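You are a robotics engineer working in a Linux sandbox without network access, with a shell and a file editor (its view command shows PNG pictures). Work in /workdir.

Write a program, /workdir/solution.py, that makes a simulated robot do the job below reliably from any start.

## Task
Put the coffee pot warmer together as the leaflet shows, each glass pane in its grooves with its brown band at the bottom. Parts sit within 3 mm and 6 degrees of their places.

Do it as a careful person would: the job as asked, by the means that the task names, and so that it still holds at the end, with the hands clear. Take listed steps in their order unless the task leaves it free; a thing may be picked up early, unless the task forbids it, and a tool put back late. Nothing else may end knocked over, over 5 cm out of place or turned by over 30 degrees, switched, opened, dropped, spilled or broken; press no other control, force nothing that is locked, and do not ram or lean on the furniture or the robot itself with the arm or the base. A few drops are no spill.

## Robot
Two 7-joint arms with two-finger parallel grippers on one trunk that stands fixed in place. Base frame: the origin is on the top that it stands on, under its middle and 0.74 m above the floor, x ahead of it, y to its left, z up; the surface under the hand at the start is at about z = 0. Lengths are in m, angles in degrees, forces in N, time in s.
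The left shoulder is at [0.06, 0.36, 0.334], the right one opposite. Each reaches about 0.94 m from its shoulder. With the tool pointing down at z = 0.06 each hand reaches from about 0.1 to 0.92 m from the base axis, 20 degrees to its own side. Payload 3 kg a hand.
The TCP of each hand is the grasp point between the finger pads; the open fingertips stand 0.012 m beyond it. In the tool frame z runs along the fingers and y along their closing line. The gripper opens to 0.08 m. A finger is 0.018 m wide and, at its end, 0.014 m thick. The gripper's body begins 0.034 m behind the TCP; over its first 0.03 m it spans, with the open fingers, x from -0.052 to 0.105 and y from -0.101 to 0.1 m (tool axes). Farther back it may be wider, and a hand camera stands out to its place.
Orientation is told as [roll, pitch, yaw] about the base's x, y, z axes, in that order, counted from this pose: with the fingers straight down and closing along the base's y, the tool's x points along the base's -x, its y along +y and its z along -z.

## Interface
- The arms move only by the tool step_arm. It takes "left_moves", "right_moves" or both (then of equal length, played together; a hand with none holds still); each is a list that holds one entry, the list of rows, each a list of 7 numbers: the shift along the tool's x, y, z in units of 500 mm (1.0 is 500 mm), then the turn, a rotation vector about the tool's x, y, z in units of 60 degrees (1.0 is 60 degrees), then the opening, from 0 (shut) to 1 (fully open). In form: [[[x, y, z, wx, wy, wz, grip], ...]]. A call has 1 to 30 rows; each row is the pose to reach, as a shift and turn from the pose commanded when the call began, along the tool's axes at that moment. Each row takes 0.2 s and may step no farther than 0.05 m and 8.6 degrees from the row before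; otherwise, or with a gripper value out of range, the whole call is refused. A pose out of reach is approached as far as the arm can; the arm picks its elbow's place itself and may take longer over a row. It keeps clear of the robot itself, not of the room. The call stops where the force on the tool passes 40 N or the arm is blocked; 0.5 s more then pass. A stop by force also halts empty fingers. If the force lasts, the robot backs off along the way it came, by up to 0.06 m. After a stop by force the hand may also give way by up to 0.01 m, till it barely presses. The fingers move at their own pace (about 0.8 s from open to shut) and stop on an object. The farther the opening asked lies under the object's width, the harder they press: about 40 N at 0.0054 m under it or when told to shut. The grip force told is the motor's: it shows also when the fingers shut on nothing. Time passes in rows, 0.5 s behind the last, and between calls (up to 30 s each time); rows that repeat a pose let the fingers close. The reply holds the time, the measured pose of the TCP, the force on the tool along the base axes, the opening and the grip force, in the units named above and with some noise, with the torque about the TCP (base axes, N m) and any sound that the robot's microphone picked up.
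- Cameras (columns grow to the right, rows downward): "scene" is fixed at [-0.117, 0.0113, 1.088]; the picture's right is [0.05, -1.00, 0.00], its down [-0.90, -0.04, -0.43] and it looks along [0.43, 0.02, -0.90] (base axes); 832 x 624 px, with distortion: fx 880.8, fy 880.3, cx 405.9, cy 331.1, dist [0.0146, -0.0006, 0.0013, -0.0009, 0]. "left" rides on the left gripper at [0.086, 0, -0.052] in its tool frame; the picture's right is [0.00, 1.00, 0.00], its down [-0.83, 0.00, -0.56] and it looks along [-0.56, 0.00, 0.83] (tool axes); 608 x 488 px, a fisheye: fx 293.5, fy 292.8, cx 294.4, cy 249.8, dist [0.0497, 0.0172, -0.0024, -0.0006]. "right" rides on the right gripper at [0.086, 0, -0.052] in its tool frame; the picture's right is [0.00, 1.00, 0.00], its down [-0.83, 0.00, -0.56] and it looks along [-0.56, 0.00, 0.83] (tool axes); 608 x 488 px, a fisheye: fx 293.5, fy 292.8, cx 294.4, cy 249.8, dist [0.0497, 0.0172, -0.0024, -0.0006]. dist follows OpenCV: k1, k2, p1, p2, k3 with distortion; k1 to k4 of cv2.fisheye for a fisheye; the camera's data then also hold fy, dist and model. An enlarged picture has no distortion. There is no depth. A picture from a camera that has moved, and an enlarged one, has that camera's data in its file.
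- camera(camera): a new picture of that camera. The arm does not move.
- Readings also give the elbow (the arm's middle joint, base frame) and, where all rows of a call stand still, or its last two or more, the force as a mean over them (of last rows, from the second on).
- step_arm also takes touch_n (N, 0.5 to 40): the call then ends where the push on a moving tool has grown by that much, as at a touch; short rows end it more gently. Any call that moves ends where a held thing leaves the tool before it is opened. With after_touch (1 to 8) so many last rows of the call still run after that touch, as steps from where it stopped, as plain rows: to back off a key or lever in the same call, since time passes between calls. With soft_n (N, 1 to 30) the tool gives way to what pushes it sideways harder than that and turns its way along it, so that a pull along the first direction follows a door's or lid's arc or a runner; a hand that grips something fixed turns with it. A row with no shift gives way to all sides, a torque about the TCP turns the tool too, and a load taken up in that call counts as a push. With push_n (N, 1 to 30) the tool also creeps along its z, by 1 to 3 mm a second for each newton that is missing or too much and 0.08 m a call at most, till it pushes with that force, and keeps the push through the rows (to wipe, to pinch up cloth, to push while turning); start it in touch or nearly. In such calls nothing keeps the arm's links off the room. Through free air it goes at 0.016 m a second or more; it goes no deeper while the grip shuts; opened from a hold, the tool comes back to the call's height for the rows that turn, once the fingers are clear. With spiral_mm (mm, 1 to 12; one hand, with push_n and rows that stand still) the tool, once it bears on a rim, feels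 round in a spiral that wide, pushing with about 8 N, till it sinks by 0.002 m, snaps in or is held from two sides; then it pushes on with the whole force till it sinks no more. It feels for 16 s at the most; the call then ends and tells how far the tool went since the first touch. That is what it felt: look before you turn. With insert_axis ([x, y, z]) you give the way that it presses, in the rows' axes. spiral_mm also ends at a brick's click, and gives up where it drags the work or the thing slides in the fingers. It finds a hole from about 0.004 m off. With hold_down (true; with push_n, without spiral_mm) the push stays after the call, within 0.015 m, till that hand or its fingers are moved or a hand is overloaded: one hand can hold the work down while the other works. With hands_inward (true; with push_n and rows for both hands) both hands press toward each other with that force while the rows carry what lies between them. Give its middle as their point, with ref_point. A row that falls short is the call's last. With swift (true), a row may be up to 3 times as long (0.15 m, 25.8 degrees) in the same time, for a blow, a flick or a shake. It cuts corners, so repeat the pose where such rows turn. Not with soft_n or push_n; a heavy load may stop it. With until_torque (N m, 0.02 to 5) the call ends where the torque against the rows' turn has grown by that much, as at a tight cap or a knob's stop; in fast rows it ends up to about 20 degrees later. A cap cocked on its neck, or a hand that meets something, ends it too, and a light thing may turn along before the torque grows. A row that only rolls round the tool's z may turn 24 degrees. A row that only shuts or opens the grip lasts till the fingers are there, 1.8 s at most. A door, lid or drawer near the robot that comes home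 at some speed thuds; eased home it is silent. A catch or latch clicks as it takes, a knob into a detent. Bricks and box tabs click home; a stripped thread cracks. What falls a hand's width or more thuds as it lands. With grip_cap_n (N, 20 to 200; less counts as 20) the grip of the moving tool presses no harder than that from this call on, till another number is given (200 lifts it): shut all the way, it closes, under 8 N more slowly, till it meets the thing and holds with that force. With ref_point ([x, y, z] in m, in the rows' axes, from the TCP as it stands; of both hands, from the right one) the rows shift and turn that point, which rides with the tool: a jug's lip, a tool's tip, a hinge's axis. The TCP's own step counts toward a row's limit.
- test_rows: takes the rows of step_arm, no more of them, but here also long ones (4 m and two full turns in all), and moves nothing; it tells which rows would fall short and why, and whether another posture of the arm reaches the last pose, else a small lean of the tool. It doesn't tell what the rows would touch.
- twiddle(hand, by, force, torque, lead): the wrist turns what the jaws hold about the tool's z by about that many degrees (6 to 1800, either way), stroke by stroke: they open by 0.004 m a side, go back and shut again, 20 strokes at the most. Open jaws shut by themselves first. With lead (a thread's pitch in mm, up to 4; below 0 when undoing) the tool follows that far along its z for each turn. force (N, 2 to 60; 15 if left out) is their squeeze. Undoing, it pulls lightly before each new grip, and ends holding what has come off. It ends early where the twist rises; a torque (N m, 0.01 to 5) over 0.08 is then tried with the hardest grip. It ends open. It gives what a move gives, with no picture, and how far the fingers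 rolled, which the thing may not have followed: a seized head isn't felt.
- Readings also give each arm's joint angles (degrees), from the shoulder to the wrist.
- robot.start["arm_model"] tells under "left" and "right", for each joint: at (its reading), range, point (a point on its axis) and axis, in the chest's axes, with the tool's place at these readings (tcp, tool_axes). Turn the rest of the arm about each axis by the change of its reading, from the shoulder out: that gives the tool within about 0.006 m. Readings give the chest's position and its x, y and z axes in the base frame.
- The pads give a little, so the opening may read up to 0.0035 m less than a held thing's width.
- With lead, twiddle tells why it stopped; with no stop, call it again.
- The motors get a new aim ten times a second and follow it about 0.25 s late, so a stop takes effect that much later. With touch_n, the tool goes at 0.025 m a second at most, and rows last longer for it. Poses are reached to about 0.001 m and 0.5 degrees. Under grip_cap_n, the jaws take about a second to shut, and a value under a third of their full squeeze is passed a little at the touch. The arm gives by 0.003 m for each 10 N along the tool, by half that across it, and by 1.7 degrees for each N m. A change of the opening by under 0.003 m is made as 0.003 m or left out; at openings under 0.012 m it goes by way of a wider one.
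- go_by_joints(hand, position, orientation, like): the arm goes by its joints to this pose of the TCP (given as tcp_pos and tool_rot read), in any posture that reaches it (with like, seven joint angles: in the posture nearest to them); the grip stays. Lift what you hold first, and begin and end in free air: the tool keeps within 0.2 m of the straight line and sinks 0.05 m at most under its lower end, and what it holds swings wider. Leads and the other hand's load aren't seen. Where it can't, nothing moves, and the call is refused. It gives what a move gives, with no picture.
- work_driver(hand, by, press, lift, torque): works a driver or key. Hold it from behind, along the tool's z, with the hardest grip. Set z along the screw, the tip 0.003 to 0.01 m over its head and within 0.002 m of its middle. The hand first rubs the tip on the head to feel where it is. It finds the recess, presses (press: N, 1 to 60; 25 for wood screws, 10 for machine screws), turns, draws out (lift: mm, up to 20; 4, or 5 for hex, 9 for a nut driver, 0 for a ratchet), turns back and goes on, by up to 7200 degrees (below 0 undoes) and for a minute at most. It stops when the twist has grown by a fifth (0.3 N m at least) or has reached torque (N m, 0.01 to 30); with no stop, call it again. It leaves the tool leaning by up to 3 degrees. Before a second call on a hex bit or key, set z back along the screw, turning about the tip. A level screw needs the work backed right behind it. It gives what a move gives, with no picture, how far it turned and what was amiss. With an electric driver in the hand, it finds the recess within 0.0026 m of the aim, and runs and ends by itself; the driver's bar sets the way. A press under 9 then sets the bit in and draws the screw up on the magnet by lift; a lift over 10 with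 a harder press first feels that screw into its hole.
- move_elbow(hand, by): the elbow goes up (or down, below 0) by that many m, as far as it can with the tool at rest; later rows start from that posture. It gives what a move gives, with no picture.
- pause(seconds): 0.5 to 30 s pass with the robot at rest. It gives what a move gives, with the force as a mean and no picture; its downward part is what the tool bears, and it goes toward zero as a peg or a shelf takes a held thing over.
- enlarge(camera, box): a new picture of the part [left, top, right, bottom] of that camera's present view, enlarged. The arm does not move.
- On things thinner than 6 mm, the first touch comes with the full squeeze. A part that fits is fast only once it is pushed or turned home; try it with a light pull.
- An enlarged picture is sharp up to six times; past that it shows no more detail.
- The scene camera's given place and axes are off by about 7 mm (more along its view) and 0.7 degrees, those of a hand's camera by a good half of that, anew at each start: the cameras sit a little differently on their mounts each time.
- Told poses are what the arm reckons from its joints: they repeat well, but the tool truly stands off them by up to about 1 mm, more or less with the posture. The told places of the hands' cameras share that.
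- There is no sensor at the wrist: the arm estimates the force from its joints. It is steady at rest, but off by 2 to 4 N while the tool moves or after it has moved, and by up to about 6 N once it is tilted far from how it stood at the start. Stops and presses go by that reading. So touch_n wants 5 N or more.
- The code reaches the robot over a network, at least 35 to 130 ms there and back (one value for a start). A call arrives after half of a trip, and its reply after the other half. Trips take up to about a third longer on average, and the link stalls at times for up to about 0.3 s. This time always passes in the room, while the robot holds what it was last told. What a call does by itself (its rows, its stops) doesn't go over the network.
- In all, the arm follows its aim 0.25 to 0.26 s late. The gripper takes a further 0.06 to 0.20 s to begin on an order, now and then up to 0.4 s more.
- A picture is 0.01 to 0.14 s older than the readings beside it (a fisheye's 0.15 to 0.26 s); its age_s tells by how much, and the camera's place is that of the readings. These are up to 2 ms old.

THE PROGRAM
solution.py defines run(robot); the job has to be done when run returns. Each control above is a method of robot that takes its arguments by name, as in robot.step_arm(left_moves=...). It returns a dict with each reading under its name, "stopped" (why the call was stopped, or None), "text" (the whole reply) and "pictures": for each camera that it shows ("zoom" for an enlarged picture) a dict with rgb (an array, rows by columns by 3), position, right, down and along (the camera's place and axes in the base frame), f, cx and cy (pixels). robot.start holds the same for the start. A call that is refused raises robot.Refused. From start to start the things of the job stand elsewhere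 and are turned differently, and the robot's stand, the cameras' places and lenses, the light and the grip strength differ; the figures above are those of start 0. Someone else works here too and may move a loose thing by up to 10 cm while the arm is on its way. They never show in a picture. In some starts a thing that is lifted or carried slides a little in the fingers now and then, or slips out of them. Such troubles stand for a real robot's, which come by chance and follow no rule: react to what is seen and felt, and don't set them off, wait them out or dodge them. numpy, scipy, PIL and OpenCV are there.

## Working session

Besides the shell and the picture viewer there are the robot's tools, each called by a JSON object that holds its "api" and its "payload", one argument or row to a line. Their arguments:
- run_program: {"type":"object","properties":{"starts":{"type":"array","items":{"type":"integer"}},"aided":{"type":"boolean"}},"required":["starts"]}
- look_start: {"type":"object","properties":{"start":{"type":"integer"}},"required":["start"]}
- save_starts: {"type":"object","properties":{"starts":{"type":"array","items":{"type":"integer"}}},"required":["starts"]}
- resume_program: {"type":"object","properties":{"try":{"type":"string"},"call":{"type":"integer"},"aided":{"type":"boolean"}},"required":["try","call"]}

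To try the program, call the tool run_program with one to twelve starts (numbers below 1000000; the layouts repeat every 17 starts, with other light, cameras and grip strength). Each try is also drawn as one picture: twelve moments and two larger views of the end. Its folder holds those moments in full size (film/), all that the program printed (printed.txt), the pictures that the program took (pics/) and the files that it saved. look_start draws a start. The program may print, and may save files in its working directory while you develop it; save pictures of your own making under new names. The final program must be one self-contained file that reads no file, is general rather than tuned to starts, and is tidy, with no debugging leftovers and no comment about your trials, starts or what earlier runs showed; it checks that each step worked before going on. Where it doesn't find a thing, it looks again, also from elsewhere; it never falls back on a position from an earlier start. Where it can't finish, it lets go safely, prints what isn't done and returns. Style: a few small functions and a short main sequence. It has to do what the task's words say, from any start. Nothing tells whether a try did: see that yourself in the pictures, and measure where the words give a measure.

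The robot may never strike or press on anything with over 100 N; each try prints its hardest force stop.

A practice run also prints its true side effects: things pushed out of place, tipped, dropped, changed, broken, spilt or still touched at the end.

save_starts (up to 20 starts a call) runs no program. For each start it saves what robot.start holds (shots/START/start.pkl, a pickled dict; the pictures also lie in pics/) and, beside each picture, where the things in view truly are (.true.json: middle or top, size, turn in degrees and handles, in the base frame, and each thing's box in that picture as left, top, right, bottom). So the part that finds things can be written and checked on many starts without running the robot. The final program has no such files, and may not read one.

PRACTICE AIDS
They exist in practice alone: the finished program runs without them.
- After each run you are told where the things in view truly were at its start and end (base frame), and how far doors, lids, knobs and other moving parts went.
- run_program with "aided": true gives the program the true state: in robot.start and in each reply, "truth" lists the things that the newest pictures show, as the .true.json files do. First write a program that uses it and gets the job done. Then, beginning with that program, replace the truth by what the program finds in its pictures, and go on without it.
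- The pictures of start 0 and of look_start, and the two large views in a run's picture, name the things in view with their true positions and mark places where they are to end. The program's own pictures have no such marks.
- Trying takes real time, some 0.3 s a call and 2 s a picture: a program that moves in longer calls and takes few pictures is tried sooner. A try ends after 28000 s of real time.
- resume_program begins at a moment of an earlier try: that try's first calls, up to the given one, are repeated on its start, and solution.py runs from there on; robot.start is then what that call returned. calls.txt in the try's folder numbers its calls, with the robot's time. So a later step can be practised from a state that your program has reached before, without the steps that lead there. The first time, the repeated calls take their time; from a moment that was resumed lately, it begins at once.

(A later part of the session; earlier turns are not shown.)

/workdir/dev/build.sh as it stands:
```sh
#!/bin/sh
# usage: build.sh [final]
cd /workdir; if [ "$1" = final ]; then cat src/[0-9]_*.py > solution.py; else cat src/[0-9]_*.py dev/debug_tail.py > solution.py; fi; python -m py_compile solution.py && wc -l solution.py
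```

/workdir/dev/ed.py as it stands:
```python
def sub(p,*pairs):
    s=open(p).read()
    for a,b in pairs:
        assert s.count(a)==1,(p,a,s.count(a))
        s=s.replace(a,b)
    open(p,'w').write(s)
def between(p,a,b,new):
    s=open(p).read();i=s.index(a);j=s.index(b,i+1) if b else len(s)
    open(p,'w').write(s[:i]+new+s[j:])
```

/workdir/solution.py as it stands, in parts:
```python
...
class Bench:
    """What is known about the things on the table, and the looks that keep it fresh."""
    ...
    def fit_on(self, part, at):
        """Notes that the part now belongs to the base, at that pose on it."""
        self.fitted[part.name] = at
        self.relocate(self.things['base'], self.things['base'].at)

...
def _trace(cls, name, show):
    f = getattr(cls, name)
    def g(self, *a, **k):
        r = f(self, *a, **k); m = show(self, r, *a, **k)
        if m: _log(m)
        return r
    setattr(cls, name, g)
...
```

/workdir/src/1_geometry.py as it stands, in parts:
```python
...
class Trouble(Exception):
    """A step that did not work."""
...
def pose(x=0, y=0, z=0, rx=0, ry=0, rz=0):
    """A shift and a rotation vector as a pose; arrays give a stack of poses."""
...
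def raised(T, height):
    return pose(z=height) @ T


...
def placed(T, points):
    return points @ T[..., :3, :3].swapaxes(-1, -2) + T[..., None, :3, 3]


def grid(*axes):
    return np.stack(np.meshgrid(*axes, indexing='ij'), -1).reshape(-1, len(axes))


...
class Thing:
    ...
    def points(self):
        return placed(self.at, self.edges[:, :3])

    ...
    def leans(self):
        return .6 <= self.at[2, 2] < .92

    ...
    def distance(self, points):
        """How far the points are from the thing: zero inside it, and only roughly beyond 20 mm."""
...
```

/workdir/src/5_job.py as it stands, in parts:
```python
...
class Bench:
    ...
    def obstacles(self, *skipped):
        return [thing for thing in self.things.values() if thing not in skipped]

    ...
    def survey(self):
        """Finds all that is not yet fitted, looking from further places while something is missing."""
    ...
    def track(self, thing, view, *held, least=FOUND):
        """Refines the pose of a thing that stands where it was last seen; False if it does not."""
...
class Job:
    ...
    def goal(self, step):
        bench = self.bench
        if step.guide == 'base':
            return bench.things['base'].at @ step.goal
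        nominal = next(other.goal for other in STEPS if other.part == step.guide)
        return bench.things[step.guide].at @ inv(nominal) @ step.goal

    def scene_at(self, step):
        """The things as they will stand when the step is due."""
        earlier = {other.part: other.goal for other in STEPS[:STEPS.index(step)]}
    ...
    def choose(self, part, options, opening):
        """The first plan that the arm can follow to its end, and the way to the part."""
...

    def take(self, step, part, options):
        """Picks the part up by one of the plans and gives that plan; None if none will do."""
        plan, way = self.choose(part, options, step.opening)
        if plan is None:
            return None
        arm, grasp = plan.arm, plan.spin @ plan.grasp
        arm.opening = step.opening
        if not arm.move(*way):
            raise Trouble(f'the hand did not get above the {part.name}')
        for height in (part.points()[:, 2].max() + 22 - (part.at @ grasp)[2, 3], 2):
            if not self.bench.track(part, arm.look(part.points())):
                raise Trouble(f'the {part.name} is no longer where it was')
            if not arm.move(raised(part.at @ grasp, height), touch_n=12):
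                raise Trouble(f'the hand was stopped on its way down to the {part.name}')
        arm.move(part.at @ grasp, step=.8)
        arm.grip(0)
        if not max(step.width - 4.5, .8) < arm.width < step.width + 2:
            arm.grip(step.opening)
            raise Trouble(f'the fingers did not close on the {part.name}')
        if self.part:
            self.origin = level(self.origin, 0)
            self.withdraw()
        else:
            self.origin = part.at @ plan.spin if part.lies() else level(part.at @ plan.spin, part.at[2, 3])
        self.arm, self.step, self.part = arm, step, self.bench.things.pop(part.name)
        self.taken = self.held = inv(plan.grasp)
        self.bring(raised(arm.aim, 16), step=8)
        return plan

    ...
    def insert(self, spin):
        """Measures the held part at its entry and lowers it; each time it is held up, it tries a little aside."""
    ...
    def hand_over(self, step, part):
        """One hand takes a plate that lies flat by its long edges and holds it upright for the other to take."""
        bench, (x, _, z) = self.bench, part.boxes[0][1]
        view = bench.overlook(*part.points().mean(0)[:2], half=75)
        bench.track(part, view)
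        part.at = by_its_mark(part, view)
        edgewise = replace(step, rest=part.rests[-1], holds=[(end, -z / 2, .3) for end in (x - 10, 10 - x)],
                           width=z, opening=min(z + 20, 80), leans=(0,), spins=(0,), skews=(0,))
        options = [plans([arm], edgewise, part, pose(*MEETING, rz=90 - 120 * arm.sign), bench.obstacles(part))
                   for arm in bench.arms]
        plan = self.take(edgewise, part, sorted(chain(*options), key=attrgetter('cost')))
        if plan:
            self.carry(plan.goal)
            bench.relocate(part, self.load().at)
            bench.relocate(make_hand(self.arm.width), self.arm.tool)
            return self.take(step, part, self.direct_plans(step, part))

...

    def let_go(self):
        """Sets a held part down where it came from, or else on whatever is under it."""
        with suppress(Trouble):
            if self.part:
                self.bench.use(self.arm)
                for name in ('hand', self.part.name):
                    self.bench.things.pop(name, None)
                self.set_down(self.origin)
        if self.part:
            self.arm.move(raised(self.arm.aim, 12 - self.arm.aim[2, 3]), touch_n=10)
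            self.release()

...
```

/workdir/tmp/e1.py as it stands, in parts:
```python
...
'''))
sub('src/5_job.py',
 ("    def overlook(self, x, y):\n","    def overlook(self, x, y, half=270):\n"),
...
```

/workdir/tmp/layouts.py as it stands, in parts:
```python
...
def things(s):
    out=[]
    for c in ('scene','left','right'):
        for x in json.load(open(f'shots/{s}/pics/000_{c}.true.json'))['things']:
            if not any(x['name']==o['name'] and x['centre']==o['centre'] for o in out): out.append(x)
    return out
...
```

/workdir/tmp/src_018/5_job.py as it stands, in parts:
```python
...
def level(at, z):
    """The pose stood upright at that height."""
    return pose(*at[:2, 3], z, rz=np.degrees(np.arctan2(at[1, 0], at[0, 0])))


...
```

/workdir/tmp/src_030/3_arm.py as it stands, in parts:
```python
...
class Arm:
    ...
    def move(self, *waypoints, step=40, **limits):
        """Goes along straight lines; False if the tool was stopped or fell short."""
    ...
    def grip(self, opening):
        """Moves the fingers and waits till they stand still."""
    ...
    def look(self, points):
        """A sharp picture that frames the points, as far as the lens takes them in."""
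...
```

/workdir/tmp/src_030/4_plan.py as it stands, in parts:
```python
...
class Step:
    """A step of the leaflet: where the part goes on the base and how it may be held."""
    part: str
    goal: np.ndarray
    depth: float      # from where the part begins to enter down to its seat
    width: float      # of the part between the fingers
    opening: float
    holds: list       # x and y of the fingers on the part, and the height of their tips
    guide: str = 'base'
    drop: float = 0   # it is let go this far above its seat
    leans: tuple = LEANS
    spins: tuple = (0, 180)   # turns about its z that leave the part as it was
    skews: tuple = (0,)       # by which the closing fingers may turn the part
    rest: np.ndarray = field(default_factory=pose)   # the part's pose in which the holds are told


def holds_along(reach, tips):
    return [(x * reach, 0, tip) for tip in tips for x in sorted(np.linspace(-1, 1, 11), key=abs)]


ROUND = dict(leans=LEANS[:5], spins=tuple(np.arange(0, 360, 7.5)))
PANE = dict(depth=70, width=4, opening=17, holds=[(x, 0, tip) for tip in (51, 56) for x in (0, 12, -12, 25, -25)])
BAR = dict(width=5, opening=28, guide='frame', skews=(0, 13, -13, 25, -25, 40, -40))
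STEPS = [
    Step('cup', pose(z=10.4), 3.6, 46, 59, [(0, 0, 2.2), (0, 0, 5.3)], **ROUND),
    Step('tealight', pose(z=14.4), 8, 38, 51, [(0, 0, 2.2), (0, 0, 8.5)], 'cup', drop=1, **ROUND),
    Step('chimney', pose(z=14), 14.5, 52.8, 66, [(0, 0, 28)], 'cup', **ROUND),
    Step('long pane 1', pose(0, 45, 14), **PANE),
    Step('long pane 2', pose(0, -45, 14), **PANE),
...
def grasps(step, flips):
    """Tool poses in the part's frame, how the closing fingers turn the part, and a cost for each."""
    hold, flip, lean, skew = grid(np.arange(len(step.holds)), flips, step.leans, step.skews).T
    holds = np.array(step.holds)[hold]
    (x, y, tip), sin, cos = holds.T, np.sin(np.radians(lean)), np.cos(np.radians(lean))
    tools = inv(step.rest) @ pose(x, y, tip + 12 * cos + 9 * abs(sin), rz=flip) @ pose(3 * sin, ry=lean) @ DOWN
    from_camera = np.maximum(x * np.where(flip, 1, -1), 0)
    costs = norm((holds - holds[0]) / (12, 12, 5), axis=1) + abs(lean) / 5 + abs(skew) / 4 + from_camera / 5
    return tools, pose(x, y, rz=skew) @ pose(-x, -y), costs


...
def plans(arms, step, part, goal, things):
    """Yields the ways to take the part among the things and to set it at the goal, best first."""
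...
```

```bash
cd /workdir && python - <<'E'
import sys; sys.path.insert(0,'dev')
from ed import *
sub('src/4_plan.py',
("""    skews: tuple = (0,)       # by which the closing fingers may turn the part
""","""    skews: tuple = (0,)       # by which the closing fingers may turn the part
    sways: tuple = (0,)       # by which they may tip it in its slot
"""),
("""PANE = dict(depth=70, width=4, opening=17, holds=[(x, 0, tip) for tip in (51, 56) for x in (0, 12, -12, 25, -25)])
""","""PANE = dict(depth=70, width=4, opening=22, sways=(0, 6, -6),
            holds=[(x, 0, tip) for tip in (51, 56) for x in (0, 12, -12, 25, -25)])
"""),
("""    hold, flip, lean, skew = grid(np.arange(len(step.holds)), flips, step.leans, step.skews).T
""","""    hold, flip, lean, skew, sway = grid(np.arange(len(step.holds)), flips, step.leans, step.skews, step.sways).T
"""),
("""    costs = norm((holds - holds[0]) / (12, 12, 5), axis=1) + abs(lean) / 5 + abs(skew) / 4 + from_camera / 5
    return tools, pose(x, y, rz=skew) @ pose(-x, -y), costs
""","""    costs = norm((holds - holds[0]) / (12, 12, 5), axis=1) + (abs(lean) + from_camera) / 5 + abs(skew) / 4 + abs(sway)
    return tools, pose(x, y, rx=sway, rz=skew) @ pose(-x, -y), costs
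"""),
("""def holds_along(reach, tips):""",'''    def held_as(self, rest, holds, width, opening):
        """The step with just these holds, from straight above, on the part in that rest."""
        return Step(self.part, self.goal, self.depth, width, opening, holds, leans=(0,), spins=(0,), rest=rest)


def holds_along(reach, tips):'''),
("are told\n\n\n    def held_as","are told\n\n    def held_as"),
)
between('src/5_job.py','    def take(self','        arm.grip(0)\n','''    def approach(self, step, part, options):
        """Brings the fingers to the part by one of the plans and gives that plan; None if none will do."""
        plan, way = self.choose(part, options, step.opening)
        if plan is None:
            return None
        arm, grasp = plan.arm, plan.spin @ plan.grasp
        arm.opening = step.opening
        if not arm.move(*way):
            raise Trouble(f'the hand did not get above the {part.name}')
        for height in (part.points()[:, 2].max() + 22 - (part.at @ grasp)[2, 3], 2):
            if not self.bench.track(part, arm.look(part.points())):
                raise Trouble(f'the {part.name} is no longer where it was')
            if not arm.move(raised(part.at @ grasp, height), touch_n=12):
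                raise Trouble(f'the hand was stopped on its way down to the {part.name}')
        arm.move(part.at @ grasp, step=.8)
        return plan

    def take(self, step, part, options):
        """Picks the part up by one of the plans and gives that plan; None if none will do."""
        plan = self.approach(step, part, options)
        if plan is None:
            return None
        arm = plan.arm
''')
sub('src/5_job.py',
("""        edgewise = replace(step, rest=part.rests[-1], holds=[(end, -z / 2, .3) for end in (x - 10, 10 - x)],
                           width=z, opening=min(z + 20, 80), leans=(0,), spins=(0,), skews=(0,))
""","""        edgewise = step.held_as(part.rests[-1], [(end, -z / 2, .3) for end in (x - 10, 10 - x)], z, min(z + 20, 80))
"""),
("""    def let_go(self):""",'''    def stroke(self, step, pane, hold, opening, way):
        """Lowers the fingers at the hold and moves them along the way (rows of shifts); False if no arm can."""
        bench, upright = self.bench, level(pane.at, 0)
        step, shifts = step.held_as(pane.rests[2], [hold], opening, opening), pose(*np.array(way).T)
        shifts = upright @ shifts @ inv(upright)
        plan = self.approach(step, pane, plans(bench.arms, step, pane, shifts[-1] @ pane.at, bench.obstacles(pane)))
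        if plan:
            plan.arm.move(*shifts @ plan.arm.aim, step=3, touch_n=12)
            plan.arm.move(raised(plan.arm.aim, 60), step=10)
        return bool(plan)

    def stand_up(self, step, pane):
        """One stroke at a pane that leans on the next one: if an end sticks out past that one, the pane is
        swung by it back into its slot; if not, it is shoved lengthwise."""
        half, top = pane.boxes[0][1, 0], placed(pane.at, pane.spots)
        prop = min(self.bench.obstacles(pane), key=lambda thing: thing.distance(top).min())
        along = placed(inv(pane.at), prop.points())[:, 0]
        for end, sign in sorted([(along.max(), 1), (-along.min(), -1)]):
            if (self.stroke(step, pane, (sign * (end + 14), -38, 57.5), 22, [(0, 8, 6), (0, 45.5, 6)]) if end < half - 11
                    else self.stroke(step, pane, (-sign * (half + 14), -10, 36), 2, [(sign * (end + 21 - half), 0, 0)])):
                return
        raise Trouble(f'the {pane.name} cannot be stood up again')

    def let_go(self):'''),
("""        bench = self.bench
        missing = bench.survey()
        todo = [step for step in STEPS if step.part not in bench.fitted]
""","""        bench = self.bench
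        missing = bench.survey()
        todo = [step for step in STEPS if step.part not in bench.fitted]
        for step in todo * 3:
            if step.part not in missing and bench.things[step.part].leans():
                self.stand_up(step, bench.things[step.part])
                missing = bench.survey()
"""),
)
E
export OMP_NUM_THREADS=1; sed -i 's/^show(replace.*//' dev/t_108.py; python dev/t_108.py; dev/build.sh; grep -n "c200\]\|^ *200\b\|^200" runs/030_start106/calls.txt | head; sed -n 196,206p runs/030_start106/calls.txt | cut -c1-150; cat dev/lying_tail.py
```

```text
236
   r98 z118 cost31 right lean-0 [-25.  68.] [6. 0. 0.]
   r98 z118 cost31 right lean0 [25. 68.] [ -0.    -9.42 179.75]
   r103 z128 cost32 right lean35 [-13.72  70.99] [6. 0. 0.]
   r103 z128 cost32 right lean-35 [13.72 70.99] [ -0.    -9.42 179.75]
   r97 z124 cost32 right lean-12 [12.62 69.61] [ -0.    -9.42 179.75]
   r97 z124 cost32 right lean12 [-12.62  69.61] [6. 0. 0.]
   r105 z127 cost34 right lean-24 [26.22 70.62] [ -0.    -9.42 179.75]
   r105 z127 cost34 right lean24 [-26.22  70.62] [6. 0. 0.]
   r103 z128 cost32 right lean35 [-13.72  70.99] [6. 0. 0.]
   r103 z128 cost32 right lean-35 [13.72 70.99] [ -0.    -9.42 179.75]
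   r101 z124 cost35 right lean12 [-25.62  69.61] [6. 0. 0.]
   r101 z124 cost35 right lean-12 [25.62 69.61] [ -0.    -9.42 179.75]
1378 solution.py
200:200 396.2 s step_arm
196 391.6 s step_arm
197 392.8 s step_arm
198 393.8 s step_arm
199 394.9 s step_arm
200 396.2 s step_arm
201 399.4 s step_arm
202 401.7 s go_by_joints
203 402.5 s step_arm
204 404.2 s step_arm
205 405.2 s step_arm
206 406.3 s pause

# ---- dev only: fit only the lying plates
def _only(robot):
    job = Job(robot); bench = job.bench
    for arm in bench.arms: arm.move(raised(arm.aim, 370 - arm.aim[2, 3]))
    print(bench.survey())
    for step in STEPS:
        part = bench.things[step.part]
        if part.lies() and part.boxes or step.part == 'frame':
            try: job.fit_part(step)
            except (Trouble, robot.Refused) as t: print(t); job.let_go(); bench.survey()
    bench.use(None)
def run(robot): _only(_Rob(robot))
```

```bash
cd /workdir && cat > dev/pre_tail.py <<'E'

# ---- dev only: the first PRE steps count as fitted; stop after step UPTO
_find = Bench.find
def _find2(self, name, *a):
    _find(self, name, *a)
    if name == 'base' and 'base' in self.things and not self.fitted:
        for step in STEPS[:PRE]: self.fit_on(self.shapes[step.part], step.goal)
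Bench.find = _find2
_trace(Job, 'stroke', lambda s, r, st, p, hold, o, way: f'NOTE stroke {r} {np.array(hold)} {np.array(way[-1])}')
del STEPS[UPTO:]
E
dev/build.sh; (echo "PRE, UPTO = 3, 5"; cat dev/pre_tail.py) >> solution.py; sed -n 280,284p runs/030_start113/calls.txt
```

```text
1378 solution.py
280 548.0 s step_arm
281 549.0 s step_arm
282 550.5 s step_arm
283 553.7 s step_arm
284 561.4 s go_by_joints
```

{"api": "resume_program", "payload": {
  "try": "030_start106",
  "call": 201,
  "aided": true
}}

```text
start 106: the program ran to its end; ended at 840 s after 205 calls; force stops 0; side effects: none; picture: runs/031_start106/film.png
truly, at the start (base frame, m): brass candle cup middle [0.116, -0.034, 0.006], turned 146.0 degrees; white tealight middle [0.494, 0.083, 0.008], turned -171.0 degrees; short glass chimney middle [0.315, 0.189, 0.023], turned 5.0 degrees; short green glass pane middle [0.299, 0.036, 0.04], turned -72.0 degrees; short green glass pane middle [0.337, 0.048, 0.04], turned -72.0 degrees; long orange glass pane middle [0.375, 0.06, 0.04], turned -72.0 degrees; long orange glass pane middle [0.413, 0.072, 0.04], turned -72.0 degrees; bronze crown frame middle [0.431, -0.307, 0.008], turned -86.0 degrees; long brass grate bar middle [0.106, -0.179, 0.009], turned -146.0 degrees; short brass grate bar middle [0.203, -0.38, 0.009], turned 102.0 degrees; leaflet middle [0.636, -0.172, 0.133], turned -88.0 degrees; beech pane stand middle [0.356, 0.054, 0.01], turned -72.0 degrees
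truly, at the end (base frame, m): brass candle cup middle [0.315, -0.129, 0.016], turned -52.0 degrees; white tealight middle [0.315, -0.129, 0.022], turned -80.0 degrees; short glass chimney middle [0.315, -0.13, 0.037], turned 103.0 degrees; short green glass pane middle [0.302, 0.038, 0.04], turned -71.0 degrees; short green glass pane middle [0.337, 0.051, 0.04], turned -71.0 degrees; long orange glass pane middle [0.27, -0.13, 0.048], turned -90.0 degrees; long orange glass pane middle [0.36, -0.13, 0.048], turned -90.0 degrees; bronze crown frame middle [0.431, -0.307, 0.008], turned -86.0 degrees; long brass grate bar middle [0.106, -0.179, 0.009], turned -146.0 degrees; short brass grate bar middle [0.164, 0.136, 0.009], turned -180.0 degrees
The warmer is put together.
```

```bash
cd /workdir; grep -v "move True" runs/031_start106/log.txt | cut -c1-170 | grep -v "search \(leaflet\|frame\|bar stand\|long bar\|short bar\|short pane\)" | head -70
```

```text
[446s c28]   search base 0.70 at[ 313.22 -133.34    1.66   90.01] err[-1.8 -3.3 -3.3] tilt0
[471s c42]   v5 settle base 0.76 d[ 2.27  2.61  0.49 -0.01  0.12 -0.13] err[-4.4 -0.9 -2.9] tilt0
[471s c42]   v6 settle base 0.78 d[-1.17 -1.83  0.05 -0.27 -0.08 -0.11] err[-0.2 -4.5 -3.3] tilt0
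[471s c42]   v7 settle base 0.73 d[ 1.73 -5.95  0.35 -0.15 -0.33 -0.15] err[ 4.  -1.8 -3. ] tilt0
[471s c42]   v8 settle base 0.75 d[ 6.96 -4.13  0.67  0.16 -0.43 -0.11] err[ 2.5  3.4 -2.7] tilt0
[471s c42]   v5 settle base 0.76 d[ 0.05 -0.09 -0.03  0.   -0.03 -0.01] err[-0.  -0.2 -5. ] tilt0
[471s c42]   v6 settle base 0.78 d[ 0.02  0.03 -0.25 -0.    0.02  0.02] err[-0.2 -0.2 -5.2] tilt0
[471s c42]   v7 settle base 0.73 d[-0.21 -0.11  0.07 -0.04  0.04 -0.03] err[-0.  -0.4 -4.9] tilt0
[471s c42]   v8 settle base 0.75 d[ 0.21  0.12  0.2  -0.04 -0.15 -0.  ] err[-0.3 -0.1 -4.8] tilt0
[471s c42] mount right [ 0.62  2.45  3.99  0.1   0.35 -0.05]
[505s c59]   v9 settle base 0.78 d[ 3.07  1.94  5.2  -0.56 -0.06 -0.19] err[-2.4  2.8  0.2] tilt0
[505s c59]   v10 settle base 0.80 d[ 3.02 -2.57  5.51 -0.17  0.49 -0.19] err[2.4 3.1 0.5] tilt0
[505s c59]   v11 settle base 0.78 d[-0.76 -3.86  5.5   0.37  0.39 -0.18] err[ 4.1 -0.7  0.5] tilt0
[505s c59]   v12 settle base 0.78 d[-3.38 -0.31  5.19  0.46 -0.16 -0.26] err[ 0.6 -3.7  0.2] tilt0
[505s c59]   v9 settle base 0.78 d[-0.01 -0.06 -0.15 -0.06  0.06  0.01] err[ 0.3  0.1 -5.1] tilt0
[505s c59]   v10 settle base 0.80 d[-0.12  0.06  0.15  0.03  0.01  0.02] err[ 0.2 -0.  -4.8] tilt0
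[505s c59]   v11 settle base 0.78 d[ 0.11 -0.1   0.14 -0.01  0.04  0.03] err[ 0.4  0.2 -4.9] tilt0
[505s c59]   v12 settle base 0.78 d[-0.11  0.09 -0.17  0.    0.07 -0.06] err[ 0.2  0.  -5.2] tilt0
[505s c59] mount left [-1.8   1.55  6.64  0.51 -0.17 -0.01]
[505s c59]   search long pane 1 0.57 at[415.53  72.11   6.02 107.58] err[-0.1 -0.8 -0. ] tilt6
[505s c59]   search long pane 1 0.61 at[412.51  71.77   5.81 107.5 ] err[ 0.2 -0.  -0.5] tilt6
[505s c59]   search long pane 1 0.75 at[374.63  59.83  17.8  102.53] err[ 0.7  0.5 -0.4] tilt40
[505s c59]   search long pane 1 0.56 at[375.14  56.81   1.5   81.85] err[ -8.5  -6.  -38.5] tilt6
[505s c59]   search long pane 2 0.42 at[ 546.91 -323.87    5.83  -88.08] err[ 131.9 -396.8   -0.2] tilt6
[505s c59]   search long pane 2 0.77 at[412.58  71.79   5.82 107.5 ] err[ 0.3 -0.  -0.5] tilt6
[505s c59]   search long pane 2 0.45 at[ 367.17   19.66   17.98 -154.46] err[-34.  -25.2  -0.2] tilt40
[505s c59]   search long pane 2 0.57 at[375.81  54.78   1.5   82.04] err[ -7.8  -7.9 -38.5] tilt6
[542s c63]   v13 settle long pane 1 0.85 d[ 0.03 -0.28 -0.53 -0.05 -0.25 -0.39] err[ 0.6  0.4 -1. ] tilt40
[546s c66]   v14 settle long pane 1 0.84 d[-0.    0.13  0.08  0.09 -0.   -0.03] err[ 0.6  0.4 -0.9] tilt40
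[555s c70] NOTE stroke True [-74.9 -10.   36. ] [20.89  0.    0.  ]
[564s c75] grip left 80 -> 79.9 F0.1 at[354.3 390.3 349.6]
[598s c95]   search base 0.72 at[ 315.4  -130.12   -0.15  -89.94] err[ 0.5 -0.2 -5.1] tilt0
[598s c95]   search long pane 1 0.60 at[409.97  88.02   5.87 108.96] err[-4.5 11.3 -0.2] tilt6
[598s c95]   search long pane 1 0.65 at[428.57  81.16   5.87 -70.89] err[ 8.8  2.5 -0.6] tilt6
[598s c95]   search long pane 1 0.78 at[369.78  74.81  17.99 103.94] err[ 0.6  0.  -0.2] tilt40
[598s c95]   search long pane 1 0.56 at[434.04  95.87   1.76 -55.14] err[-13.1   7.9 -38.2] tilt6
[598s c95]   search long pane 2 0.78 at[413.81  76.84   5.92 -70.91] err[ 1.2  0.7 -0.2] tilt6
[635s c99]   v19 settle long pane 1 0.75 d[-0.18  0.43 -0.53 -0.28 -0.01  0.08] err[-0.1 -0.4 -0.2] tilt40
[639s c102]   v20 settle long pane 1 0.71 d[ 0.74 -0.23 -1.04  0.07  0.02 -0.06] err[-0.7  0.2 -1.2] tilt40
[648s c106] NOTE stroke True [ 62.38 -38.    57.5 ] [ 0.  45.5  6. ]
[686s c122] grip right 80 -> 79.9 F0.0 at[354.4 130.1 349.4]
[701s c134]   search base 0.72 at[ 315.49 -129.81   -0.28  -89.93] err[ 0.5  0.1 -5.3] tilt0
[701s c134]   search long pane 1 0.75 at[373.25  75.31   5.92 -71.  ] err[ 1.5 -0.2 -0.2] tilt5
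[701s c134]   search long pane 2 0.73 at[416.37  77.16   5.91 -71.02] err[ 2.4  0.6 -0.2] tilt6
[748s c142]   v25 settle long pane 1 0.76 d[ 0.17 -2.45 -0.56 -2.34 -0.15 -0.23] err[ 0.5 -0.6 -0.7] tilt5
[752s c145]   v26 settle long pane 1 0.73 d[-0.27  0.08  0.1  -0.08  0.07  0.04] err[ 0.5 -0.4 -0.6] tilt5
[758s c149] grip left 0 -> 3.4 F44.8 at[375.6  76.1  68.5]
[758s c150] TOOK long pane 1 ('left', np.float64(5.5), np.float64(0.0), array([ 0.,  0., 63.,  0., -0.,  0.]))
[763s c153]   v27 find_in_fingers long pane 1 0.81 d[-0.71  0.66  0.21  0.03  0.14 -0.18] err[ 0.6 -0.1  0.2] tilt1
[763s c153]   v27 settle base 0.79 d[-0.16  0.27  0.33 -0.06 -0.01 -0.22] err[ 0.2 -0.  -4.9] tilt0
[767s c157]   v28 find_in_fingers long pane 1 0.83 d[-0.82  0.32  0.01 -0.11  0.11 -0.1 ] err[-0.1  0.3  0.1] tilt0
[767s c157]   v28 settle base 0.83 d[ 0.25  0.18  0.09  0.03  0.01 -0.  ] err[ 0.1  0.2 -4.9] tilt0
[778s c163] grip left 22 -> 22.5 F0.1 at[ 269.4 -130.8   76. ]
[781s c166] elbow [ 29.6  20.8  36.1 130.3 -21.5  34.2  -8.2]
[785s c169]   v29 settle base 0.77 d[-0.13  0.08 -0.49  0.08  0.11 -0.02] err[ 0.   0.2 -5.4] tilt0
[785s c169]   v29 settle long pane 1 0.82 d[-0.58  0.62 -0.26  0.11  0.24  0.17] err[-0.5 -0.1 -0.6] tilt0
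[785s c169] FITTED long pane 1 [-0.58  0.62  0.    0.    0.    0.17]
[793s c173]   v30 settle long pane 2 0.79 d[ 0.05 -4.1  -0.56 -3.62 -0.06 -0.23] err[ 0.5 -0.  -0.7] tilt6
[798s c176]   v31 settle long pane 2 0.86 d[-0.07 -0.28  0.18 -0.11  0.05 -0.03] err[ 0.3 -0.1 -0.5] tilt6
[803s c180] grip left 0 -> 3.8 F44.0 at[418.   77.9  68.4]
[804s c181] TOOK long pane 2 ('left', np.float64(4.9), np.float64(0.0), array([ 0.,  0., 63.,  0., -0.,  0.]))
[809s c184]   v32 find_in_fingers long pane 2 0.81 d[-0.39  0.16  0.25 -0.21 -0.05 -0.09] err[ 0.6 -0.  -0.4] tilt0
[809s c184]   v32 settle base 0.75 d[-0.04 -0.05 -0.05 -0.06  0.07  0.02] err[ 0.1  0.2 -5.4] tilt0
[814s c188]   v33 find_in_fingers long pane 2 0.85 d[-0.31  0.27  0.36 -0.13 -0.03 -0.11] err[ 0.3  0.3 -0.2] tilt0
[814s c188]   v33 settle base 0.73 d[ 0.06 -0.09  0.47  0.   -0.15 -0.05] err[ 0.1  0.1 -4.9] tilt0
[824s c194] grip left 22 -> 21.8 F0.1 at[ 359.4 -130.4   75.6]
[827s c197] elbow [ 28.2  25.7  30.3 121.4 -21.   38.  -17.6]
[831s c200]   v34 settle base 0.73 d[ 0.43 -0.03 -0.13 -0.04  0.06  0.02] err[ 0.2  0.6 -5.1] tilt0
[831s c200]   v34 settle long pane 2 0.67 d[-0.46  0.23 -0.12  0.1   0.14 -0.16] err[-0.   0.1 -0.3] tilt0
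[831s c200] FITTED long pane 2 [-0.46  0.23  0.    0.    0.   -0.16]
```

```bash
cd /workdir && dev/build.sh; (echo "PRE, UPTO = 5, 7"; cat dev/pre_tail.py) >> solution.py
```

```text
1378 solution.py
```

{"api": "resume_program", "payload": {
  "try": "030_start113",
  "call": 283,
  "aided": true
}}

```text
start 113: the program ran to its end; ended at 2166 s after 642 calls; force stops 0; side effects: none; picture: runs/032_start113/film.png
truly, at the start (base frame, m): brass candle cup middle [0.316, 0.235, 0.006], turned 86.0 degrees; white tealight middle [0.423, -0.002, 0.008], turned 62.0 degrees; short glass chimney middle [0.219, 0.112, 0.023], turned -11.0 degrees; short green glass pane middle [0.342, 0.149, 0.04], turned -114.0 degrees; short green glass pane middle [0.379, 0.132, 0.04], turned -114.0 degrees; long orange glass pane middle [0.415, 0.116, 0.04], turned -114.0 degrees; long orange glass pane middle [0.452, 0.099, 0.04], turned -114.0 degrees; bronze crown frame middle [0.428, -0.259, 0.008], turned -94.0 degrees; long brass grate bar middle [0.145, -0.132, 0.009], turned -100.0 degrees; short brass grate bar middle [0.212, -0.218, 0.009], turned -101.0 degrees; leaflet middle [0.632, -0.135, 0.133], turned -93.0 degrees; bronze warmer base middle [0.315, -0.08, 0.047], turned -90.0 degrees; beech pane stand middle [0.397, 0.124, 0.01], turned -114.0 degrees; beech bar stand middle [0.275, -0.27, 0.007], turned -90.0 degrees
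truly, at the end (base frame, m): brass candle cup middle [0.315, -0.08, 0.016], turned 18.0 degrees; white tealight middle [0.316, -0.079, 0.022], turned -33.0 degrees; short glass chimney middle [0.316, -0.08, 0.037], turned 79.0 degrees; short green glass pane middle [0.315, -0.145, 0.048], turned 180.0 degrees; short green glass pane middle [0.316, -0.015, 0.048], turned 0.0 degrees; long orange glass pane middle [0.27, -0.08, 0.048], turned -90.0 degrees; long orange glass pane middle [0.36, -0.081, 0.048], turned -90.0 degrees; bronze crown frame middle [0.428, -0.259, 0.008], turned -94.0 degrees; long brass grate bar middle [0.145, -0.132, 0.009], turned -100.0 degrees; short brass grate bar middle [0.212, -0.218, 0.009], turned -101.0 degrees
the fingers did not close on the short pane 1
the short pane 1 cannot be reached
the fingers did not close on the short pane 1
The warmer is put together.
```

```bash
cd /workdir; grep -v "move True" runs/032_start113/log.txt | cut -c1-150 | grep -v "search \(leaflet\|frame\|bar stand\|long bar\|short bar\|base\)\|settle base" | head -50
```

```text
[631s c42] mount right [-4.52  2.86  1.14  0.2  -0.13  0.04]
[666s c59] mount left [-0.09  0.67  0.1  -0.43  0.3   0.08]
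[666s c59]   search short pane 1 0.57 at[ 386.23  140.2     5.92 -114.52] err[ 4.4  9.1 -0.1] tilt6
[666s c59]   search short pane 1 0.68 at[378.77 131.42   5.98  65.56] err[ 0.1 -1.1 -0.3] tilt6
[666s c59]   search short pane 1 0.79 at[344.07 151.3   17.82  62.73] err[ 1.1 -1.8 -0.3] tilt40
[666s c59]   search short pane 1 0.54 at[413.74 119.21   1.96 -86.86] err[  0.8   2.3 -38. ] tilt6
[666s c59]   search short pane 2 0.62 at[384.01 128.8    5.96  65.51] err[ 2.7 -2.5 -0.1] tilt6
[666s c59]   search short pane 2 0.76 at[379.78 130.87   5.95  65.5 ] err[ 0.6 -1.4 -0.2] tilt6
[666s c59]   search short pane 2 0.52 at[ 392.09  129.79   17.96 -107.46] err[ 6.9 -4.1 -2.4] tilt40
[666s c59]   search short pane 2 0.63 at[464.44 101.92   1.81 -86.89] err[ 51.5 -15.  -38.2] tilt6
[720s c67]   v13 settle short pane 1 0.68 d[ 0.21  1.17 -1.46 -0.14  0.07 -0.07] err[-0.6 -0.8 -0.6] tilt40
[724s c70]   v14 settle short pane 1 0.82 d[-0.21 -0.38  0.08 -0.17  0.07  0.  ] err[-0.4 -1.  -0.7] tilt40
[730s c73] NOTE moved beech pane stand [397. 124.  10.] [4. 7. 0.] tilt 0 yaw -118.0
[732s c74] NOTE stroke True [-54.9 -10.   36. ] [17.18  0.    0.  ]
[770s c90] grip right 80 -> 80.0 F0.1 at[354.1 129.9 349.9]
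[786s c102]   search short pane 1 0.57 at[ 389.78  135.82    5.87 -118.4 ] err[ 3.7 -3.2 -0.2] tilt6
[786s c102]   search short pane 1 0.65 at[382.74 139.51   6.06  62.04] err[ 0.2 -1.4 -0.2] tilt6
[786s c102]   search short pane 1 0.77 at[350.6  162.51  17.85  59.19] err[ 0.9 -1.8 -0.2] tilt40
[786s c102]   search short pane 1 0.58 at[461.92 107.28   1.87 -89.43] err[ 46.  -15.7 -38.1] tilt6
[786s c102]   search short pane 2 0.49 at[372.71 140.38   6.01  92.28] err[  2.5 -13.6  -4.1] tilt40
[786s c102]   search short pane 2 0.75 at[384.   138.8    5.94  61.76] err[ 0.8 -1.8 -0.3] tilt6
[786s c102]   search short pane 2 0.61 at[355.42 154.24  17.98  59.33] err[ 3.5 -9.1  1.8] tilt40
[786s c102]   search short pane 2 0.67 at[466.7  104.72   1.96 -89.46] err[ 50.8 -18.3 -38. ] tilt6
[827s c107]   v19 settle short pane 1 0.64 d[ 0.19  0.97 -1.51 -0.04  0.1  -0.09] err[-0.5 -0.8 -0.7] tilt40
[831s c110]   v20 settle short pane 1 0.78 d[-0.02  0.18 -0.14 -0.18  0.14  0.08] err[-0.7 -0.6 -0.7] tilt40
[837s c113] NOTE moved beech pane stand [401. 131.  10.] [4. 5. 0.] tilt 0 yaw -122.0
[839s c114] NOTE stroke True [-54.9 -10.   36. ] [15.85  0.    0.  ]
[878s c130] grip right 80 -> 79.8 F0.2 at[354.3 130.  349.8]
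[893s c142]   search short pane 1 0.54 at[393.32 143.22   5.85  58.27] err[ 3.5 -3.  -0.2] tilt6
[893s c142]   search short pane 1 0.60 at[387.05 146.4    5.93  58.71] err[ 0.2 -1.5 -0.3] tilt6
[893s c142]   search short pane 1 0.77 at[356.29 172.06  17.76  56.02] err[ 1.  -1.4 -0.3] tilt40
[893s c142]   search short pane 1 0.57 at[423.01 134.89   1.96 -91.65] err[  4.    6.5 -38. ] tilt6
[893s c142]   search short pane 2 0.66 at[390.86 144.5    5.89  58.5 ] err[ 2.2 -2.4 -0.2] tilt6
[893s c142]   search short pane 2 0.74 at[387.85 145.95   5.89  58.46] err[ 0.6 -1.8 -0.3] tilt6
[893s c142]   search short pane 2 0.55 at[359.92 162.24  18.    56.72] err[ 2.6 -9.9  1.8] tilt40
[893s c142]   search short pane 2 0.52 at[464.99 102.35   2.16 -91.82] err[ 46.1 -25.9 -37.8] tilt6
[932s c147]   v25 settle short pane 1 0.67 d[-0.05  0.8  -1.47 -0.17  0.12  0.01] err[-0.4 -0.5 -0.8] tilt40
[936s c150]   v26 settle short pane 1 0.75 d[ 0.22  0.23  0.08 -0.03  0.02 -0.11] err[-0.4 -0.2 -0.6] tilt40
[942s c153] NOTE moved beech pane stand [405. 136.  10.] [4. 6. 0.] tilt 0 yaw -125.0
[944s c154] NOTE stroke True [-54.9 -10.   36. ] [15.21  0.    0.  ]
[982s c170] grip right 80 -> 80.0 F0.1 at[354.3 129.9 349.9]
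[998s c182]   search short pane 1 0.56 at[396.71 150.58   5.86  54.5 ] err[ 2.5 -3.  -0.2] tilt6
[998s c182]   search short pane 1 0.60 at[ 409.55  155.88    5.99 -125.06] err[10.8  5.6 -0.4] tilt6
[998s c182]   search short pane 1 0.76 at[363.11 181.45  17.8   52.36] err[ 1.  -2.2 -0.3] tilt40
[998s c182]   search short pane 1 0.56 at[427.06 140.14   1.98 -94.31] err[  4.3   6.7 -38. ] tilt6
[998s c182]   search short pane 2 0.65 at[395.72 151.21   5.87  54.7 ] err[ 1.9 -2.7 -0.2] tilt6
[998s c182]   search short pane 2 0.72 at[392.86 152.72   5.88  54.72] err[ 0.4 -2.1 -0.3] tilt6
[998s c182]   search short pane 2 0.52 at[364.2  174.16  17.99  51.37] err[ 1.3 -9.5  0.5] tilt40
[998s c182]   search short pane 2 0.49 at[466.29 104.73   2.28 -93.99] err[ 43.4 -28.9 -37.7] tilt6
[1046s c190]   v31 settle short pane 1 0.65 d[ 2.55  1.5  -2.54  0.25 -0.06  0.19] err[ 0.3  1.4 -1.3] tilt40
```

```bash
cd /workdir && grep -E "NOTE|TROUBLE|STOP|TOOK|FITTED|grip .* 0 ->|settle short" runs/032_start113/log.txt | cut -c1-170 | tail -n +13 | head -60; tail -1 runs/032_start113/log.txt; export OMP_NUM_THREADS=1; python dev/show.py 32:113 13r 14r 19r 20r
```

```text
[1046s c190]   v31 settle short pane 1 0.65 d[ 2.55  1.5  -2.54  0.25 -0.06  0.19] err[ 0.3  1.4 -1.3] tilt40
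[1052s c193]   v32 settle short pane 1 0.82 d[-6.18 -3.29  2.84 -1.77 -0.04 -0.08] err[-0.4 -5.7 -0.7] tilt41
[1057s c196] NOTE moved beech pane stand [409. 142.  10.] [-7.  4.  0.] tilt 0 yaw -122.0
[1058s c197] grip left 0 -> 10.2 F23.6 at[419.  169.5  68.7]
[1062s c199] TROUBLE the fingers did not close on the short pane 1
[1145s c229]   v37 settle short pane 1 0.69 d[ 0.08  0.9  -1.68 -0.22  0.2   0.11] err[ 0.2 -1.1 -0.8] tilt40
[1149s c232]   v38 settle short pane 1 0.76 d[ 0.01  0.12  0.13  0.02  0.01 -0.1 ] err[ 0.2 -1.1 -0.7] tilt40
[1155s c235] NOTE moved beech pane stand [403. 146.  10.] [5. 6. 0.] tilt 0 yaw -127.0
[1156s c236] NOTE stroke True [-54.9 -10.   36. ] [15.81  0.    0.  ]
[1250s c269]   v43 settle short pane 1 0.70 d[-0.    1.04 -1.79 -0.07  0.23  0.12] err[-0.2 -0.8 -0.8] tilt40
[1254s c272]   v44 settle short pane 1 0.80 d[-0.1  -0.14 -0.07 -0.1   0.07 -0.03] err[-0.3 -0.8 -0.9] tilt40
[1259s c275] NOTE moved beech pane stand [408. 152.  10.] [5. 5. 0.] tilt 0 yaw -130.0
[1261s c276] NOTE stroke True [-54.9 -10.   36. ] [14.87  0.    0.  ]
[1355s c309]   v49 settle short pane 1 0.66 d[-0.16  0.99 -1.6   0.01  0.1  -0.11] err[-0.2 -1.4 -0.8] tilt40
[1359s c312]   v50 settle short pane 1 0.82 d[-0.15  0.13 -0.08 -0.25  0.21  0.14] err[-0.5 -1.2 -0.7] tilt40
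[1364s c315] NOTE moved beech pane stand [413. 157.  10.] [4. 4. 0.] tilt 0 yaw -133.0
[1366s c316] NOTE stroke True [-54.9 -10.   36. ] [14.44  0.    0.  ]
[1420s c344] TOOK short pane 1 None
[1420s c344] TROUBLE the short pane 1 cannot be reached
[1538s c375]   v59 settle short pane 1 0.68 d[ 0.18  1.01 -1.48  0.05  0.02 -0.09] err[-0.3 -1.3 -0.7] tilt40
[1542s c378]   v60 settle short pane 1 0.81 d[-0.1   0.14 -0.01 -0.26  0.17  0.12] err[-0.5 -1.2 -0.5] tilt40
[1548s c381] NOTE moved beech pane stand [417. 161.  10.] [4. 3. 0.] tilt 0 yaw -135.0
[1550s c382] NOTE stroke True [-54.9 -10.   36. ] [14.14  0.    0.  ]
[1643s c415]   v65 settle short pane 1 0.66 d[-0.13  1.1  -1.6   0.23  0.08 -0.06] err[-0.4 -1.4 -0.7] tilt40
[1647s c418]   v66 settle short pane 1 0.81 d[-0.02  0.23 -0.13 -0.16  0.11  0.06] err[-0.6 -1.1 -0.5] tilt40
[1653s c421] NOTE moved beech pane stand [421. 164.  10.] [4. 3. 0.] tilt 0 yaw -137.0
[1655s c422] NOTE stroke True [-54.9 -10.   36. ] [13.05  0.    0.  ]
[1748s c455]   v71 settle short pane 1 0.69 d[-0.59  0.92 -1.51 -0.02  0.18  0.09] err[-0.3 -1.1 -0.7] tilt40
[1752s c458]   v72 settle short pane 1 0.82 d[-0.    0.04 -0.23 -0.04  0.04 -0.04] err[-0.4 -1.  -0.8] tilt40
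[1758s c461] NOTE moved beech pane stand [425. 167.  10.] [2. 3. 0.] tilt 0 yaw -139.0
[1760s c462] NOTE stroke True [-54.9 -10.   36. ] [12.18  0.    0.  ]
[1860s c498]   v77 settle short pane 1 0.71 d[ 2.5   2.03 -2.3   0.48 -0.1   0.18] err[ 0.4  1.5 -0.7] tilt40
[1866s c501]   v78 settle short pane 1 0.55 d[-2.35  0.36 -0.29  0.5  -1.2  -1.31] err[-2.  -0.3 -0.9] tilt40
[1871s c504] NOTE moved beech pane stand [427. 170.  10.] [-7.  2.  0.] tilt 0 yaw -138.0
[1872s c505] grip left 0 -> 14.1 F23.9 at[445.8 200.5  66.7]
[1874s c506] NOTE moved beech pane stand [420. 172.  10.] [ 5. -3.  0.] tilt 0 yaw -141.0
[1875s c507] TROUBLE the fingers did not close on the short pane 1
[1956s c536]   v83 settle short pane 1 0.77 d[-0.16  1.17 -2.07  0.2   0.1   0.09] err[-0.6 -0.5 -0.7] tilt39
[1960s c539]   v84 settle short pane 1 0.81 d[ 0.04  0.07 -0.1   0.07 -0.01 -0.03] err[-0.7 -0.4 -0.8] tilt39
[1970s c543] NOTE stroke True [ 40.37 -38.    57.5 ] [ 0.  45.5  6. ]
[2058s c575]   v89 settle short pane 1 0.84 d[-0.44  4.22 -0.6   2.25  0.13  0.68] err[-0.4 -0.5 -0.7] tilt5
[2062s c578]   v90 settle short pane 1 0.76 d[-0.18 -0.07  0.34  0.02  0.03  0.13] err[-0.4 -0.7 -0.4] tilt5
[2068s c582] grip right 0 -> 3.5 F24.1 at[413.6 178.8  68.7]
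[2069s c583] TOOK short pane 1 ('right', np.float64(4.6), np.float64(0.0), array([ 0.,  0., 63.,  0., -0.,  0.]))
[2097s c602]   v93 settle short pane 1 0.72 d[-0.52 -0.25  0.04  0.22 -0.03  0.08] err[-1.1 -0.6 -0.1] tilt0
[2097s c602] FITTED short pane 1 [-0.52 -0.25  0.    0.    0.    0.08]
[2118s c610]   v94 settle short pane 2 0.70 d[-0.02 -0.7  -0.38  3.31  0.07  0.09] err[-0.1 -0.7 -0.6] tilt3
[2122s c613]   v95 settle short pane 2 0.70 d[0.89 0.68 0.21 0.15 0.14 0.  ] err[ 0.2  0.4 -0.3] tilt3
[2128s c617] grip left 0 -> 3.5 F23.1 at[398.  220.5  68.8]
[2130s c618] TOOK short pane 2 ('left', np.float64(5.7), np.float64(180.0), array([  0.,   0.,  63.,   0.,  -0., 180.]))
[2156s c637]   v98 settle short pane 2 0.72 d[ 0.1   0.16  0.    0.25  0.11 -0.  ] err[-0.6 -0.1  0. ] tilt0
[2156s c637] FITTED short pane 2 [ 0.1   0.16  0.    0.    0.   -0.  ]
[2166s c640] real 2070s cpu 753s
```

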